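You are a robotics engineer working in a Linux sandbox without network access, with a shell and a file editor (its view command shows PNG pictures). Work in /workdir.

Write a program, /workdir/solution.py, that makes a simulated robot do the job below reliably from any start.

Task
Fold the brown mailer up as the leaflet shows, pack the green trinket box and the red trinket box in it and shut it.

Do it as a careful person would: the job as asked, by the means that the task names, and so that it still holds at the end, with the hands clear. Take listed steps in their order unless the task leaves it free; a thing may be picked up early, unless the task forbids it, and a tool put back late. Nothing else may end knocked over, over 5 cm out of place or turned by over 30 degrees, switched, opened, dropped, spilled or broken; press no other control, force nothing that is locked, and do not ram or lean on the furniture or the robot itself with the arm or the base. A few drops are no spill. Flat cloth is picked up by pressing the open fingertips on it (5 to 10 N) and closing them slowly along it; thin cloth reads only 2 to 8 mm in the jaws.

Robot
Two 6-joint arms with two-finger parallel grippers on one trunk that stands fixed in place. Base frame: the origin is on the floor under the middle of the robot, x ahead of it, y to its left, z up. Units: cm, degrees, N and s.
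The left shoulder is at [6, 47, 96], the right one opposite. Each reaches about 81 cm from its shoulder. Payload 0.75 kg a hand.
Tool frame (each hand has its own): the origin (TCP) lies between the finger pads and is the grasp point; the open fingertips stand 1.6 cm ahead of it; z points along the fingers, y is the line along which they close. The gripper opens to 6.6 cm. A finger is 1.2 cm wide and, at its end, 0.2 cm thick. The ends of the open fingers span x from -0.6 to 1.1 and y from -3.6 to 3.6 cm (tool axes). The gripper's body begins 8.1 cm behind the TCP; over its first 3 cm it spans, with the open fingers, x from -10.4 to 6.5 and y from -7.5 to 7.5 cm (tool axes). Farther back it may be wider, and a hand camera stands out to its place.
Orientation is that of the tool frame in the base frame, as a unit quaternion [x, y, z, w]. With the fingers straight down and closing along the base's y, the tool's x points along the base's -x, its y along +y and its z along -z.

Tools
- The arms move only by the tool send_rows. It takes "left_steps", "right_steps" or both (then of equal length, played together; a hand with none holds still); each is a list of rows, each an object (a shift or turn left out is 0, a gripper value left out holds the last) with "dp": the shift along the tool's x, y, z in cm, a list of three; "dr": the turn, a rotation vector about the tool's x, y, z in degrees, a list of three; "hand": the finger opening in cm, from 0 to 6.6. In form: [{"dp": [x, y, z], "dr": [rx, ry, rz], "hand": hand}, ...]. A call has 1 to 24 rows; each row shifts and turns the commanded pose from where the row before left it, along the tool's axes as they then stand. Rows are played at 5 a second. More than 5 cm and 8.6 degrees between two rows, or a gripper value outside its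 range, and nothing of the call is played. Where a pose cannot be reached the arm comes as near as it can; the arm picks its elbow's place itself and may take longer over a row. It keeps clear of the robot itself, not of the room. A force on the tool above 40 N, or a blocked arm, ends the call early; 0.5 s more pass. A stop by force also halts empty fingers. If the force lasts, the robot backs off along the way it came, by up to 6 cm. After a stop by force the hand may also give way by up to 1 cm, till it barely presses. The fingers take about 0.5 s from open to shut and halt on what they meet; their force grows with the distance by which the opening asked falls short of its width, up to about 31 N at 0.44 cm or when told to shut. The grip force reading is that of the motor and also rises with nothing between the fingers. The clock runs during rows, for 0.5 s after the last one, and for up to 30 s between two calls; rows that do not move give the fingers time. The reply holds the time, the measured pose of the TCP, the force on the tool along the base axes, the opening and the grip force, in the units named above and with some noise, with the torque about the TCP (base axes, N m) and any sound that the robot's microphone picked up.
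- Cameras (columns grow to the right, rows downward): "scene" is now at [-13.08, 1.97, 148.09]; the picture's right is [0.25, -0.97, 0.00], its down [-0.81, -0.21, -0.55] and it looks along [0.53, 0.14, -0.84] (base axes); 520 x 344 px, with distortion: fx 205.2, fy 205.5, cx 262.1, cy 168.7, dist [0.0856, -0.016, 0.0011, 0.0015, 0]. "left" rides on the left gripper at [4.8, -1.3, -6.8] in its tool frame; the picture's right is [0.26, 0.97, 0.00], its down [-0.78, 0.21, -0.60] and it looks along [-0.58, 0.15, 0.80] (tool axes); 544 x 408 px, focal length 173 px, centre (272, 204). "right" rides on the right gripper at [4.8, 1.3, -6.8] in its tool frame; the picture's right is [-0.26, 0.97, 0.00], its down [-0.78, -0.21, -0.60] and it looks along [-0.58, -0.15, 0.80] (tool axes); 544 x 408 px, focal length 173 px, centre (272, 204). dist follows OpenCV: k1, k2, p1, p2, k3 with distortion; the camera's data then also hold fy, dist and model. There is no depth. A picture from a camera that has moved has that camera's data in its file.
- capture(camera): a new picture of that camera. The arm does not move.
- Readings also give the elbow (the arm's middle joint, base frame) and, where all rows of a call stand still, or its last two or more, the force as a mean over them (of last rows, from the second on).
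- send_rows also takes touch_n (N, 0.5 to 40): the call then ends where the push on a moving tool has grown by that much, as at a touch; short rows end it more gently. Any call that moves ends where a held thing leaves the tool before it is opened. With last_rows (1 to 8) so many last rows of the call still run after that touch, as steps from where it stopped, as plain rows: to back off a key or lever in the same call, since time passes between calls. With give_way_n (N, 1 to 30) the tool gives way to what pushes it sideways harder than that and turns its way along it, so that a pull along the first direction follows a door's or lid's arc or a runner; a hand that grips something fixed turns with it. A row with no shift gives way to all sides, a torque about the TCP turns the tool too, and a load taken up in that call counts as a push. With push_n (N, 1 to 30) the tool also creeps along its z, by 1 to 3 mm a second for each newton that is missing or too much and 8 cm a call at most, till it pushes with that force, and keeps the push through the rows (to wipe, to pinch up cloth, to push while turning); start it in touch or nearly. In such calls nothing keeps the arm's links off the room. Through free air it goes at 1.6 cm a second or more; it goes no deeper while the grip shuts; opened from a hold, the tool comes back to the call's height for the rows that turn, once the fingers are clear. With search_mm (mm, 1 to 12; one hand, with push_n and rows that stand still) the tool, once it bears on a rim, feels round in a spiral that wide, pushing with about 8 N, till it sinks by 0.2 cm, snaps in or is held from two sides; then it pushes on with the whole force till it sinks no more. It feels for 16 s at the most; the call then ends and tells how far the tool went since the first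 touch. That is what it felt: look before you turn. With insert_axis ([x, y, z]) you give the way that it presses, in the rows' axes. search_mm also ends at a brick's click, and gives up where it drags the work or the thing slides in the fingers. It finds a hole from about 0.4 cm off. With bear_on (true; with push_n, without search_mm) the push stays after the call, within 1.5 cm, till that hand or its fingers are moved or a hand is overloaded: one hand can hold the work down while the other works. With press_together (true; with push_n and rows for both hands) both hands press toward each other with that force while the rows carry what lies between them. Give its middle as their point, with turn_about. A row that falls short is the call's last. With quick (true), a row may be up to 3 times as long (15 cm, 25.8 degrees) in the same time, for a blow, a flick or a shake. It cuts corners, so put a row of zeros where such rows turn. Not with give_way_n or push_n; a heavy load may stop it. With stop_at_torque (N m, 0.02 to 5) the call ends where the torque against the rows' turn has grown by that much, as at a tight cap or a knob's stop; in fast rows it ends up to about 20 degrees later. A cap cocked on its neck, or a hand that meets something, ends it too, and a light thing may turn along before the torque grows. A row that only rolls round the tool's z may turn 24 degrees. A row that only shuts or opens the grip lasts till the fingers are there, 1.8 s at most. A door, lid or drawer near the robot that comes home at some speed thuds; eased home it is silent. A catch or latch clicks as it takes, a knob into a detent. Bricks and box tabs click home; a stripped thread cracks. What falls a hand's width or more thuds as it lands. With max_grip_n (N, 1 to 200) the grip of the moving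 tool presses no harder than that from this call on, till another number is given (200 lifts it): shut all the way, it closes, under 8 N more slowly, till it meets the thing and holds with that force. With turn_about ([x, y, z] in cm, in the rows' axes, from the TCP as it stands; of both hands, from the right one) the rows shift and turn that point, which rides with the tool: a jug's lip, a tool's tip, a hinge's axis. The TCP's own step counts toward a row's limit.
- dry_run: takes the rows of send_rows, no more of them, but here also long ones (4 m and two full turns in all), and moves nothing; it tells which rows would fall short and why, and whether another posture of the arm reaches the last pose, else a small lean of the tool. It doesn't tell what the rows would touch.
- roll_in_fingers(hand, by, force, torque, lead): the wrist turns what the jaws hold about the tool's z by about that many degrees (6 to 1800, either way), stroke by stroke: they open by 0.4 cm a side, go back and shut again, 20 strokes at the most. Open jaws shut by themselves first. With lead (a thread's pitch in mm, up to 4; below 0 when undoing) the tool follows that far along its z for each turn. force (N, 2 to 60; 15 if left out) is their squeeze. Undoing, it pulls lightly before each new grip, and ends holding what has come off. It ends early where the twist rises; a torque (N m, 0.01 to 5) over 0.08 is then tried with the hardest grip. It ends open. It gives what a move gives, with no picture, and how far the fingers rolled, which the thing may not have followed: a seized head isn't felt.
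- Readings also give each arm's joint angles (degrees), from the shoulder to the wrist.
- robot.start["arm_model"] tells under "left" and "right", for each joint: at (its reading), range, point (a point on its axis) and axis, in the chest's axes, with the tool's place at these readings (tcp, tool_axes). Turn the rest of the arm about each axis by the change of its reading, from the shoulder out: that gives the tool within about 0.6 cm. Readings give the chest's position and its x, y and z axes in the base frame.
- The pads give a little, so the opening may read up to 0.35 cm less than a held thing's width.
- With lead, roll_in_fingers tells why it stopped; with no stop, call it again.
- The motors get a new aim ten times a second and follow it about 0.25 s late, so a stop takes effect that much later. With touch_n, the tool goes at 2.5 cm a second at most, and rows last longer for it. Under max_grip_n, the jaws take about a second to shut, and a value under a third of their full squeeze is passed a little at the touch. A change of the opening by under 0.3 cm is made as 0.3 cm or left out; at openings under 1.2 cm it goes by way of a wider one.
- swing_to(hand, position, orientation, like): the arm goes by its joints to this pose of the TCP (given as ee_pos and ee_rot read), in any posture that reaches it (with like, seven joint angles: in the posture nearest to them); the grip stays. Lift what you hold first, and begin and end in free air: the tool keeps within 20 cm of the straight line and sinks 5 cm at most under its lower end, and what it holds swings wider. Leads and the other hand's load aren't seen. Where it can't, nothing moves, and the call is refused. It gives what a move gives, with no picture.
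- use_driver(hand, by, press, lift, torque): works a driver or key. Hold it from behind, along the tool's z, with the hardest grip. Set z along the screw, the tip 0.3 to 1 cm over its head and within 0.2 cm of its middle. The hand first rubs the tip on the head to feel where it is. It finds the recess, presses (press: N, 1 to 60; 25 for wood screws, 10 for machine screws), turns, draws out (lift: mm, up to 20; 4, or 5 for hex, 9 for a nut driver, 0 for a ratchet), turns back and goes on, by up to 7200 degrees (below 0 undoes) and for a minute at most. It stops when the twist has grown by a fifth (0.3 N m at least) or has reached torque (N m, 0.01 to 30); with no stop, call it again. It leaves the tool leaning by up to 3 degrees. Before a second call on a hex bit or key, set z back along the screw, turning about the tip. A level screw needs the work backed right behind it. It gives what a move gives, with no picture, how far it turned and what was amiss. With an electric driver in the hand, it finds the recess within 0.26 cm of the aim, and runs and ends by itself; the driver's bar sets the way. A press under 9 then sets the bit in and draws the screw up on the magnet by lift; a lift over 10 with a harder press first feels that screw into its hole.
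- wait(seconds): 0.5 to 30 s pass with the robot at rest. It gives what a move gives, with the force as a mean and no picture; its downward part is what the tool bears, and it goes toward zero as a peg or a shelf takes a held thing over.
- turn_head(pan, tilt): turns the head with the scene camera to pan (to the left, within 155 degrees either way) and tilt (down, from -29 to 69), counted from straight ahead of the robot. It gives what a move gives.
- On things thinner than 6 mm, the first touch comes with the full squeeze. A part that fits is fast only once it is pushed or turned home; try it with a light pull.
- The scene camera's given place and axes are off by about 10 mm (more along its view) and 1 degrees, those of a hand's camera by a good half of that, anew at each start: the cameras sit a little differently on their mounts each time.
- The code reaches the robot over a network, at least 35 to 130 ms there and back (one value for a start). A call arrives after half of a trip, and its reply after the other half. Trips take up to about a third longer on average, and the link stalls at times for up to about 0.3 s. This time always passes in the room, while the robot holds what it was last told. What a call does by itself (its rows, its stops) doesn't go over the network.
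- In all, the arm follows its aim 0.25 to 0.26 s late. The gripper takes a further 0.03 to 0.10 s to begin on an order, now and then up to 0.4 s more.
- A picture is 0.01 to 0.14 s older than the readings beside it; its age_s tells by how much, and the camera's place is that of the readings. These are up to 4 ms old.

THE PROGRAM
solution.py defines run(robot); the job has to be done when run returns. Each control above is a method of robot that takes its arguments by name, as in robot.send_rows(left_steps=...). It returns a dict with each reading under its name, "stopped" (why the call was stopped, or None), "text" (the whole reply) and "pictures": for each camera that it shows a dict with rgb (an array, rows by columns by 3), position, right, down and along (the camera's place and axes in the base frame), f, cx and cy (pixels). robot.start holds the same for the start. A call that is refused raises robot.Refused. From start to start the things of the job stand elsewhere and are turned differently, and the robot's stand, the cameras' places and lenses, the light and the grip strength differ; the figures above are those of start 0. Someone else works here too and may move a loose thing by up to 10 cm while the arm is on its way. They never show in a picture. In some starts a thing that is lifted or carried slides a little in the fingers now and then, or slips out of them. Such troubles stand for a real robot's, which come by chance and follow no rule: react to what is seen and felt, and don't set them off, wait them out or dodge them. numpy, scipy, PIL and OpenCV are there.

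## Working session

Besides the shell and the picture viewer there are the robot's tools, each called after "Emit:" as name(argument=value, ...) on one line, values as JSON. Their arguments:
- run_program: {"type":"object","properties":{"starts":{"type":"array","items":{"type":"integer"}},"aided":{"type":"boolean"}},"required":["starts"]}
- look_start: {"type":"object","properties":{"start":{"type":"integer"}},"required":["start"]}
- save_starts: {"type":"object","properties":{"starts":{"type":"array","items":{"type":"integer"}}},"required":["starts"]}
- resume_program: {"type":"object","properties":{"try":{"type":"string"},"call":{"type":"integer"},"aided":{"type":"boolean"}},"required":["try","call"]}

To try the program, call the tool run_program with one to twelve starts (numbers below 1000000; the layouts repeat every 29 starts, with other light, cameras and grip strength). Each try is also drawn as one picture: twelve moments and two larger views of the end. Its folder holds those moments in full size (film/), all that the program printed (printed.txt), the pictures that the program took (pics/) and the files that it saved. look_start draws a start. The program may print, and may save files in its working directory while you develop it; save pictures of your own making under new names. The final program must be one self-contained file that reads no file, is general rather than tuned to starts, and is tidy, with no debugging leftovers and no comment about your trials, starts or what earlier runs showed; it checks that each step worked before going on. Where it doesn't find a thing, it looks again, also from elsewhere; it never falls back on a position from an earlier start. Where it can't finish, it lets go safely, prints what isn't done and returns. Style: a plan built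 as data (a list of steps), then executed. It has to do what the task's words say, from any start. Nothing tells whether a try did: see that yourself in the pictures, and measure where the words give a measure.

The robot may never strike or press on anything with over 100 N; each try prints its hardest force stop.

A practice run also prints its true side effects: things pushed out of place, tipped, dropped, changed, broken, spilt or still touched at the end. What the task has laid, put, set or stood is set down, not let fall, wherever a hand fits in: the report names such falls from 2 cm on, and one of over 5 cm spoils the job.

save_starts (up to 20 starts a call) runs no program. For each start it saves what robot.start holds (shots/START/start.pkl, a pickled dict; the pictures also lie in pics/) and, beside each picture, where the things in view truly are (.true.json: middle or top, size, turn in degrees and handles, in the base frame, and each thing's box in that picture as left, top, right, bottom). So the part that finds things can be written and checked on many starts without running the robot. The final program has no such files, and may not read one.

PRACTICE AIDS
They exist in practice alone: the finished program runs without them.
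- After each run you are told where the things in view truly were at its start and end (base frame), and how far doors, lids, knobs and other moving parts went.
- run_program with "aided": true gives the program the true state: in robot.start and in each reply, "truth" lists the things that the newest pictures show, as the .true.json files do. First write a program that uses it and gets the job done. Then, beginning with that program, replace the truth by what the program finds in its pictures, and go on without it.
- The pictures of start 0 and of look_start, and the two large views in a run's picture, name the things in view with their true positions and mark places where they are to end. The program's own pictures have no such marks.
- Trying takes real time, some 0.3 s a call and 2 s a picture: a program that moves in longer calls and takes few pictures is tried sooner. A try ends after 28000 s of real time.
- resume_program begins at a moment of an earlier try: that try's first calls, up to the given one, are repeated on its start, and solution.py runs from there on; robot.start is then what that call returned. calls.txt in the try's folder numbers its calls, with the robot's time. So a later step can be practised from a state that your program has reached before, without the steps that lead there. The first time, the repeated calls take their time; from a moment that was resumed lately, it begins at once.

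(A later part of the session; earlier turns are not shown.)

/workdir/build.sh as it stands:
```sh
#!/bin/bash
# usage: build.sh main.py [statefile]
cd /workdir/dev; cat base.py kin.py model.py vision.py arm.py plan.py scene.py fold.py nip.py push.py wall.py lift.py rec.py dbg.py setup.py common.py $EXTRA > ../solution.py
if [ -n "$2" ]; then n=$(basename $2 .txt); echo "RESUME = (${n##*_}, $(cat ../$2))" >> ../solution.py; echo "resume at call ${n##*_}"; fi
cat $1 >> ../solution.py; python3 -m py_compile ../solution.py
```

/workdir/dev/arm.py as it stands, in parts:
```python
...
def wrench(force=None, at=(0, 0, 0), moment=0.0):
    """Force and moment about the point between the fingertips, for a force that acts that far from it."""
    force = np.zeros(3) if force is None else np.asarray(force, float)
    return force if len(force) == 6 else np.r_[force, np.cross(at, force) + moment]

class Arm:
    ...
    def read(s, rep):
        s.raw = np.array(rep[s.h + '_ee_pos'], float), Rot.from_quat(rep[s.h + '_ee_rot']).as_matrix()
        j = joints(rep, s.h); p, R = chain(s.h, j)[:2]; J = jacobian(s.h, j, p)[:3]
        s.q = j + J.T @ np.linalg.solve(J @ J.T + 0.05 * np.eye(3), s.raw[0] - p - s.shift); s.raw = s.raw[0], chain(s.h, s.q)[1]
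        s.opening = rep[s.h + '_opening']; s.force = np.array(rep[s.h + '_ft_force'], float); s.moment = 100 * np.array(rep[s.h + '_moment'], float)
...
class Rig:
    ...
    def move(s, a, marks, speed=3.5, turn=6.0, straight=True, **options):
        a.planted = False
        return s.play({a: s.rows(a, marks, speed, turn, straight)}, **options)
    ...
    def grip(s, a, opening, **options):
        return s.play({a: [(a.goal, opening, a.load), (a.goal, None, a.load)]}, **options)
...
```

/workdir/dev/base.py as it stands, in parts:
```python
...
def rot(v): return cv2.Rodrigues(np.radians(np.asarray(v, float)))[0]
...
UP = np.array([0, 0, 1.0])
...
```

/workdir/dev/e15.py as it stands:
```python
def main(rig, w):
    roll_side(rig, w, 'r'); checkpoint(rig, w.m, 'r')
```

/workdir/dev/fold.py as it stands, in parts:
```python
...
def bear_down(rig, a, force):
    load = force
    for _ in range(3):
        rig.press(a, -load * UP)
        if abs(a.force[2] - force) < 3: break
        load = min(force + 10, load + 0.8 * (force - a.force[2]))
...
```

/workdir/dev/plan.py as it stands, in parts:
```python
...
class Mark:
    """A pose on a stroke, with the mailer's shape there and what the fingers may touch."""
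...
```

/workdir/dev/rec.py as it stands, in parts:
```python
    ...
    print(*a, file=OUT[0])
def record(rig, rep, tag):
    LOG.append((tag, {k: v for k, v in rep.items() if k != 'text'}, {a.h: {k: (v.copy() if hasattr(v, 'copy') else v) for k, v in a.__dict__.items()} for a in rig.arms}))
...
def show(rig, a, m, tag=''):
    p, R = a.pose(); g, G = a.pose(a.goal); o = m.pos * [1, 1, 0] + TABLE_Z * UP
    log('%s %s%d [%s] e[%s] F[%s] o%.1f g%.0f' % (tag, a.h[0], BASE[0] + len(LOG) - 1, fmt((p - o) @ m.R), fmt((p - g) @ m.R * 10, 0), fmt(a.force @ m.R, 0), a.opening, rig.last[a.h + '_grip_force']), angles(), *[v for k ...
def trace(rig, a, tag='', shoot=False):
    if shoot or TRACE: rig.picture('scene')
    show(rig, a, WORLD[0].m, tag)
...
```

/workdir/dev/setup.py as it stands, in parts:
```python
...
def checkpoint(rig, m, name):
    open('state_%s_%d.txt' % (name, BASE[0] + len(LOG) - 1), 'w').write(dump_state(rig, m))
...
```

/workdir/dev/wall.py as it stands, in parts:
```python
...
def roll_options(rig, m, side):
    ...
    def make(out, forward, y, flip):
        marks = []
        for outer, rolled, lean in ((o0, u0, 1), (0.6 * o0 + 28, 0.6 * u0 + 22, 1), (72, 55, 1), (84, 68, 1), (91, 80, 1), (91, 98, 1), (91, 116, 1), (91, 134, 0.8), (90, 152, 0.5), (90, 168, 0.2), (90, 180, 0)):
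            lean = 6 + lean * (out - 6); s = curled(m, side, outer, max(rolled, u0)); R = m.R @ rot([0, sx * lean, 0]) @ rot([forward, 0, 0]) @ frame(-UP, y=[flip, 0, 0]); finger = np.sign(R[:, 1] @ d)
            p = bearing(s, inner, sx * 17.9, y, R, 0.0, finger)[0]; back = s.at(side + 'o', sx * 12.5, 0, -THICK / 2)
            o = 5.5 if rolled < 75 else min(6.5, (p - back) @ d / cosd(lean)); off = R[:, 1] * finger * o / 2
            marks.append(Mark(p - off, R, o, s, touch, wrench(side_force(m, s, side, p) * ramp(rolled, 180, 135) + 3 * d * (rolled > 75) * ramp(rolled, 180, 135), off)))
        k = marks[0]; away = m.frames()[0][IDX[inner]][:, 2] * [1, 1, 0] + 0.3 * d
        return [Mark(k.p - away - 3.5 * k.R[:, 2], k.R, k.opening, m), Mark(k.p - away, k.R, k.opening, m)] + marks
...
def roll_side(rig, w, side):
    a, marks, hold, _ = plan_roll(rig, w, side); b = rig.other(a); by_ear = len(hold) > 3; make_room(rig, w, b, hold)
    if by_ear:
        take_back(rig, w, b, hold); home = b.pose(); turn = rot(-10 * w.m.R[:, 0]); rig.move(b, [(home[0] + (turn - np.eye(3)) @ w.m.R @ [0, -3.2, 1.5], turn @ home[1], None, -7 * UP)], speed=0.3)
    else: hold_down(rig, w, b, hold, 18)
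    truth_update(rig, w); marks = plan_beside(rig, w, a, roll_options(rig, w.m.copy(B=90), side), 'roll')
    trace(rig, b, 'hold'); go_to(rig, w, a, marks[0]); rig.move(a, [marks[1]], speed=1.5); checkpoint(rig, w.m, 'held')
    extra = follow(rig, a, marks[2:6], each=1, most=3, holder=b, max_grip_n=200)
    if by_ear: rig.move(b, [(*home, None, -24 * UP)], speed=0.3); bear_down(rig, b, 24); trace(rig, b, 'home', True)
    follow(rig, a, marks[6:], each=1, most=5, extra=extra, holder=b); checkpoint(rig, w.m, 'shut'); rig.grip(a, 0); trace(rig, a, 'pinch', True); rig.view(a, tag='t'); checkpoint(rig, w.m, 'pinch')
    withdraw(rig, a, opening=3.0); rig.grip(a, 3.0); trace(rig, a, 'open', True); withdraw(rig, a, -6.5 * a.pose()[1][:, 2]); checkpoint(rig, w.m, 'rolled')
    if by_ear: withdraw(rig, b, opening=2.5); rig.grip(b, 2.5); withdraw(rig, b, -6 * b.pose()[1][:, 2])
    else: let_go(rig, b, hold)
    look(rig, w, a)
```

View /workdir/view/a.png

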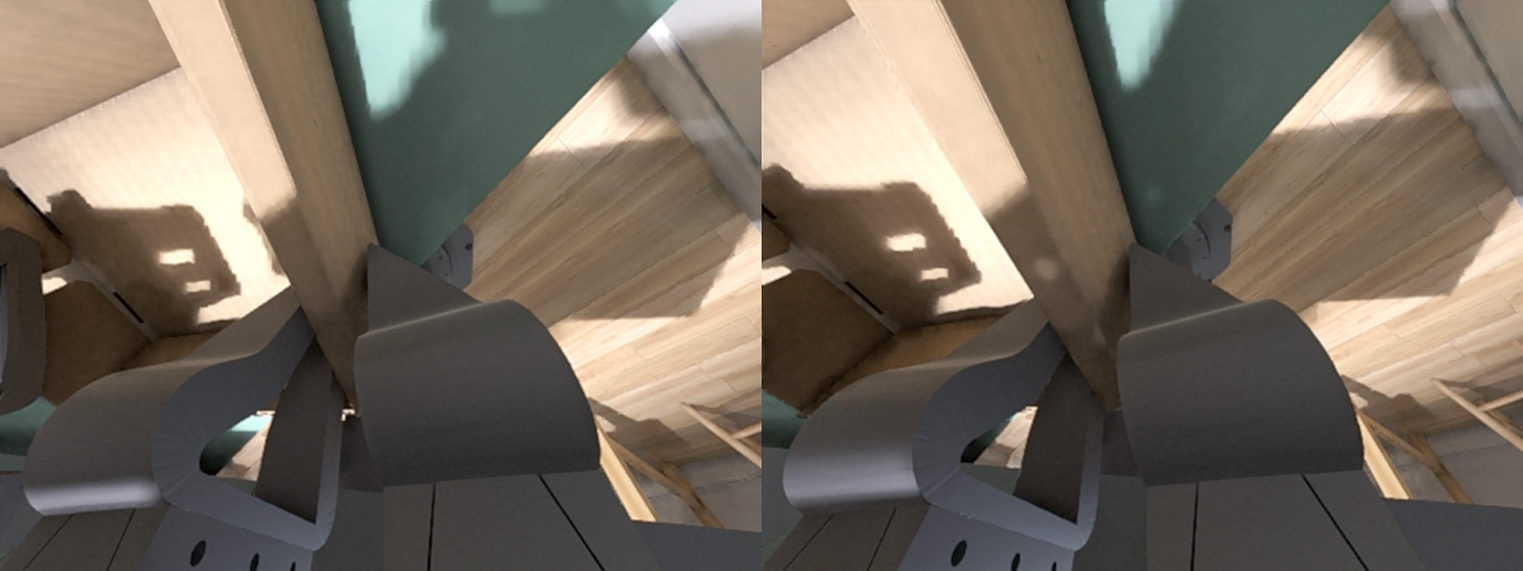

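```bash
cd /workdir
python3 - <<'EOF'
s=open('/workdir/dev/wall.py').read()
s=s.replace("""    if by_ear: rig.move(b, [(*home, None, -24 * UP)], speed=0.3); bear_down(rig, b, 24); trace(rig, b, 'home', True)
""","""    checkpoint(rig, w.m, 'half')
""").replace("rot(-10 * w.m.R[:, 0])","rot(-9 * w.m.R[:, 0])")
s=s.replace("(91, 80, 1), (91, 98, 1), (91, 116, 1)","(92, 80, 1), (92, 90, 1), (92, 102, 1), (92, 116, 1)")
s=s.replace("checkpoint(rig, w.m, 'shut'); rig.grip(a, 0);","checkpoint(rig, w.m, 'shut'); rig.grip(a, 0, max_grip_n=8);")
s=s.replace("Mark(p - off, R, o, s, touch, wrench(side_force","Mark(p - off, R, max(o, 1.2), s, touch, wrench(side_force")
open('/workdir/dev/wall.py','w').write(s)
s=open('/workdir/dev/rec.py').read()
s=s.replace("*[v for k, v in rig.last.items() if 'sound' in k or 'hear' in k])","*HEARD); HEARD.clear()")
s=s.replace("def record(rig, rep, tag):","HEARD = []\ndef record(rig, rep, tag):\n    HEARD.extend(l for l in rep.get('text', '').split('\\n') if any(x in l.lower() for x in ('sound', 'hear', 'click', 'thud')))")
open('/workdir/dev/rec.py','w').write(s)
EOF
./build.sh e15.py runs/033_start4/state_ri_515.txt
```

```text
resume at call 515
```

Emit:
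resume_program(try="033_start4", call=515, aided=true)

```text
start 4: the program ran to its end; ended at 583 s after 73 calls; force stops 0; side effects: none; picture: runs/039_start4/film.png
truly, at the start (base frame, cm): brown mailer middle [36.8, 13.6, 74.1], turned -76.0 degrees; green trinket box middle [57.3, -11.4, 75.7], turned 76.0 degrees; brown mailer inside top [37.2, 13.7, 74.3], turned -76.0 degrees; red trinket box middle [59.2, -4.3, 75.7], turned 76.0 degrees; brown mailer front wall middle [28.8, 11.6, 74.1], turned to 0.0 degrees (shut 90.0, open 0.0); brown mailer left front ear middle [26.4, 21.8, 74.1], turned to -0.0 degrees (shut 90.0, open 0.0); brown mailer left outer wall middle [34.2, 24.3, 74.1], turned to -0.0 degrees (shut 90.0, open 0.0); brown mailer left wall top middle [33.5, 27.2, 74.1], turned to 0.0 degrees (shut 90.0, open 0.0); brown mailer left inner wall middle [32.8, 30.0, 74.1], turned to 0.0 degrees (shut 90.0, open 0.0); brown mailer back wall middle [44.9, 15.6, 74.1], turned to -0.0 degrees (shut 90.0, open 0.0); brown mailer left back ear middle [42.3, 25.7, 74.1], turned to 0.0 degrees (shut 90.0, open 0.0); brown mailer right front ear middle [31.4, 1.5, 74.1], turned to -0.0 degrees (shut 90.0, open 0.0); brown mailer right outer wall middle [39.5, 2.9, 74.1], turned to -0.0 degrees (shut 90.0, open 0.0); brown mailer right wall top middle [40.2, 0.0, 74.1], turned to 0.0 degrees (shut 90.0, open 0.0); brown mailer right back ear middle [47.3, 5.4, 74.1], turned to 0.0 degrees (shut 90.0, open 0.0); brown mailer lid middle [52.8, 17.5, 74.1], turned to -0.0 degrees (shut 90.0, open 0.0)
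truly, at the end (base frame, cm): brown mailer middle [37.1, 4.2, 74.1], turned -84.0 degrees; brown mailer inside top [37.5, 4.3, 74.3], turned -84.0 degrees; brown mailer right inner wall middle [38.1, -5.3, 80.5], turned to 34.3 degrees (shut 90.0, open 0.0); brown mailer left front ear middle [33.0, 11.9, 76.8], turned to 89.8 degrees (shut 90.0, open 0.0); brown mailer right wall top middle [38.3, -7.3, 78.5], turned to 56.0 degrees (shut 90.0, open 0.0); brown mailer right front ear middle [34.6, -4.1, 76.8], turned to 89.1 degrees (shut 90.0, open 0.0); brown mailer left back ear middle [41.9, 12.9, 77.7], turned to 87.9 degrees (shut 90.0, open 0.0); brown mailer right outer wall middle [38.1, -5.8, 76.2], turned to 49.9 degrees (shut 90.0, open 0.0); brown mailer left outer wall middle [36.0, 15.2, 74.2], turned to 0.6 degrees (shut 90.0, open 0.0); brown mailer left wall top middle [35.7, 18.2, 74.2], turned to -0.0 degrees (shut 90.0, open 0.0); brown mailer front wall middle [31.4, 3.7, 76.8], turned to 87.9 degrees (shut 90.0, open 0.0); brown mailer left inner wall middle [35.4, 21.1, 74.2], turned to -0.0 degrees (shut 90.0, open 0.0); brown mailer back wall middle [44.6, 5.0, 76.0], turned to 45.1 degrees (shut 90.0, open 0.0); brown mailer left lid wing middle [49.4, 14.7, 81.9], turned to 0.2 degrees (shut 90.0, open 0.0); brown mailer lid middle [50.3, 5.6, 81.8], turned to 0.3 degrees (shut 90.0, open 0.0); brown mailer right lid wing middle [51.3, -3.5, 81.9], turned to 1.1 degrees (shut 90.0, open 0.0)
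truly, parts that move: brown mailer front wall turns from 90 (shut) to 0 (open) degrees: 0 at the start, 0 to 88.1 on the way, 87.9 at the end; brown mailer left front ear turns from 90 (shut) to 0 (open) degrees: -0 at the start, -0 to 92 on the way, 89.8 at the end; brown mailer left outer wall turns from 90 (shut) to 0 (open) degrees: -0 at the start, -0 to 1.9 on the way, 0.6 at the end; brown mailer left wall top turns from 90 (shut) to 0 (open) degrees: 0 at the start, 0 to 0 on the way, -0 at the end; brown mailer left inner wall turns from 90 (shut) to 0 (open) degrees: 0 at the start, 0 to 0 on the way, -0 at the end; brown mailer back wall turns from 90 (shut) to 0 (open) degrees: -0 at the start, -0 to 92.5 on the way, 45.1 at the end; brown mailer left back ear turns from 90 (shut) to 0 (open) degrees: 0 at the start, 0 to 93 on the way, 87.9 at the end; brown mailer right front ear turns from 90 (shut) to 0 (open) degrees: -0 at the start, -0 to 92.9 on the way, 89.1 at the end
```

```bash
cd /workdir && grep -v "^follow.* l5" runs/039_start4/out.txt; ls runs/039_start4
```

```text
plan roll r right cost 4.38 gaps 0.87 -0.16 z [-0.34  0.14 -0.93] x [0.05 0.99 0.13] hold [-8.    2.39  1.74] [ 0.    0.47 -0.88]
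grip l526 [-8.2 5.8 3.8] e[-1 -1 0] F[-4 -4 2] o0.2 g33 B=27 lbe=89 lfe=92 rfe=93 ri=5 ro=31 rt=32 |37.0 3.9 -86
replan roll cost 2.08 gap 0.30 z [-0.34  0.14 -0.93]
hold l545 [-8.2 2.5 1.7] e[-3 -4 -1] F[0 -1 2] o0.2 g33 B=86 lfe=90 |36.8 4.0 -84
follow x[0 0 0] r554 [18.2 -1.4 5.6] e[-1 1 1] F[3 -3 1] o5.5 g0  |36.9 4.1 -85
follow x[0 0 0] r556 [15.0 -1.4 7.5] e[0 1 1] F[4 -4 0] o5.5 g0 ro=47 rt=36
follow x[0 -1 0] r558 [9.8 -2.0 8.2] e[-6 -5 2] F[4 -4 1] o5.5 g0 lbe=92 rbe=92 ri=8 ro=72 rt=46 |36.5 4.3 -88
follow x[2 0 -1] r560 [7.9 -1.6 7.0] e[-2 -1 0] F[4 -2 2] o5.5 g0 ri=12 ro=78 rt=61
follow x[2 0 -1] r562 [5.8 -1.8 5.7] e[-4 -3 -1] F[7 -4 4] o4.6 g1 ro=90 rt=68
follow x[3 0 0] r564 [5.8 -1.7 5.1] e[-3 -2 0] F[2 -1 7] o4.6 g2 rbe=93 ri=13 rt=76
follow x[4 0 0] r566 [6.1 -1.8 3.7] e[0 -3 -5] F[0 -1 3] o4.6 g1 ro=88 rt=98
follow x[4 0 2] r568 [6.3 -1.6 3.0] e[0 -1 -2] F[0 0 5] o4.6 g1 rbe=92 ri=24
follow x[4 0 3] r570 [7.0 -1.6 1.9] e[4 -1 -6] F[2 -2 3] o3.7 g1 rbe=90 rfe=90 ri=49 |36.6 4.1 -87
follow x[3 0 4] r572 [7.4 -1.5 1.6] e[2 0 -4] F[0 -3 3] o2.7 g1 lbe=91 ri=61
follow x[3 0 4] r574 [7.5 -1.1 1.8] e[-1 4 0] F[0 -1 1] o2.2 g19 lbe=88 |36.9 3.8 -85
follow x[3 -1 4] r576 [7.6 -1.1 2.2] e[-4 4 5] F[0 -1 1] o2.1 g32 lo=2 ri=64 |36.9 3.7 -85 t2
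pinch r578 [7.6 -1.1 2.2] e[-3 4 4] F[-3 1 1] o2.2 g8  |36.9 3.6 -84 t2
open r582 [7.5 -1.1 2.2] e[-1 0 1] F[1 -2 1] o3.0 g1 ri=56 rt=95 |37.1 3.8 -83
  => B=45 F=88 lbe=88 lfe=90 rfe=89 ri=34 ro=50 rt=56 |37.1 4.2 -84
calls.txt
film
film.png
log.pkl
out.txt
pics
printed.txt
solution.py
state_half_560.txt
state_held_552.txt
state_pinch_579.txt
state_r_588.txt
state_rolled_583.txt
state_shut_576.txt
```

```bash
cd /workdir && ls dev && wc -l dev/*.py && cat build.sh
```

```text
arm.py
base.py
cal.pkl
common.py
dbg.py
e1.py
e10.py
e11.py
e12.py
e13.py
e14.py
e15.py
e16.py
e2.py
e3.py
e4.py
e5.py
e6.py
e7.py
e8.py
e9.py
fitfinger.py
fold.py
kin.py
lib.py
lift.py
model.py
mont.py
mounts.pkl
nip.py
outline.py
plan.py
push.py
rec.py
scene.py
setup.py
t1.py
t2.py
t3.py
t4.py
t5.py
t6.py
t7.py
t8.py
t9.py
util.py
vision.py
wall.py
   197 dev/arm.py
    28 dev/base.py
    14 dev/common.py
    67 dev/dbg.py
    23 dev/e1.py
    37 dev/e10.py
    29 dev/e11.py
    17 dev/e12.py
     9 dev/e13.py
     7 dev/e14.py
     2 dev/e15.py
    10 dev/e16.py
    16 dev/e2.py
    28 dev/e3.py
    29 dev/e4.py
     7 dev/e5.py
    30 dev/e6.py
    33 dev/e7.py
    29 dev/e8.py
    36 dev/e9.py
    79 dev/fitfinger.py
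    75 dev/fold.py
    25 dev/kin.py
     4 dev/lib.py
    61 dev/lift.py
    77 dev/model.py
    15 dev/mont.py
    81 dev/nip.py
    46 dev/outline.py
   130 dev/plan.py
    70 dev/push.py
    34 dev/rec.py
    23 dev/scene.py
    41 dev/setup.py
    15 dev/t1.py
    22 dev/t2.py
    24 dev/t3.py
    13 dev/t4.py
    10 dev/t5.py
     7 dev/t6.py
    11 dev/t7.py
    18 dev/t8.py
    31 dev/t9.py
    40 dev/util.py
    96 dev/vision.py
    71 dev/wall.py
  1767 total
#!/bin/bash
# usage: build.sh main.py [statefile]
cd /workdir/dev; cat base.py kin.py model.py vision.py arm.py plan.py scene.py fold.py nip.py push.py wall.py lift.py rec.py dbg.py setup.py common.py $EXTRA > ../solution.py
if [ -n "$2" ]; then n=$(basename $2 .txt); echo "RESUME = (${n##*_}, $(cat ../$2))" >> ../solution.py; echo "resume at call ${n##*_}"; fi
cat $1 >> ../solution.py; python3 -m py_compile ../solution.py
```

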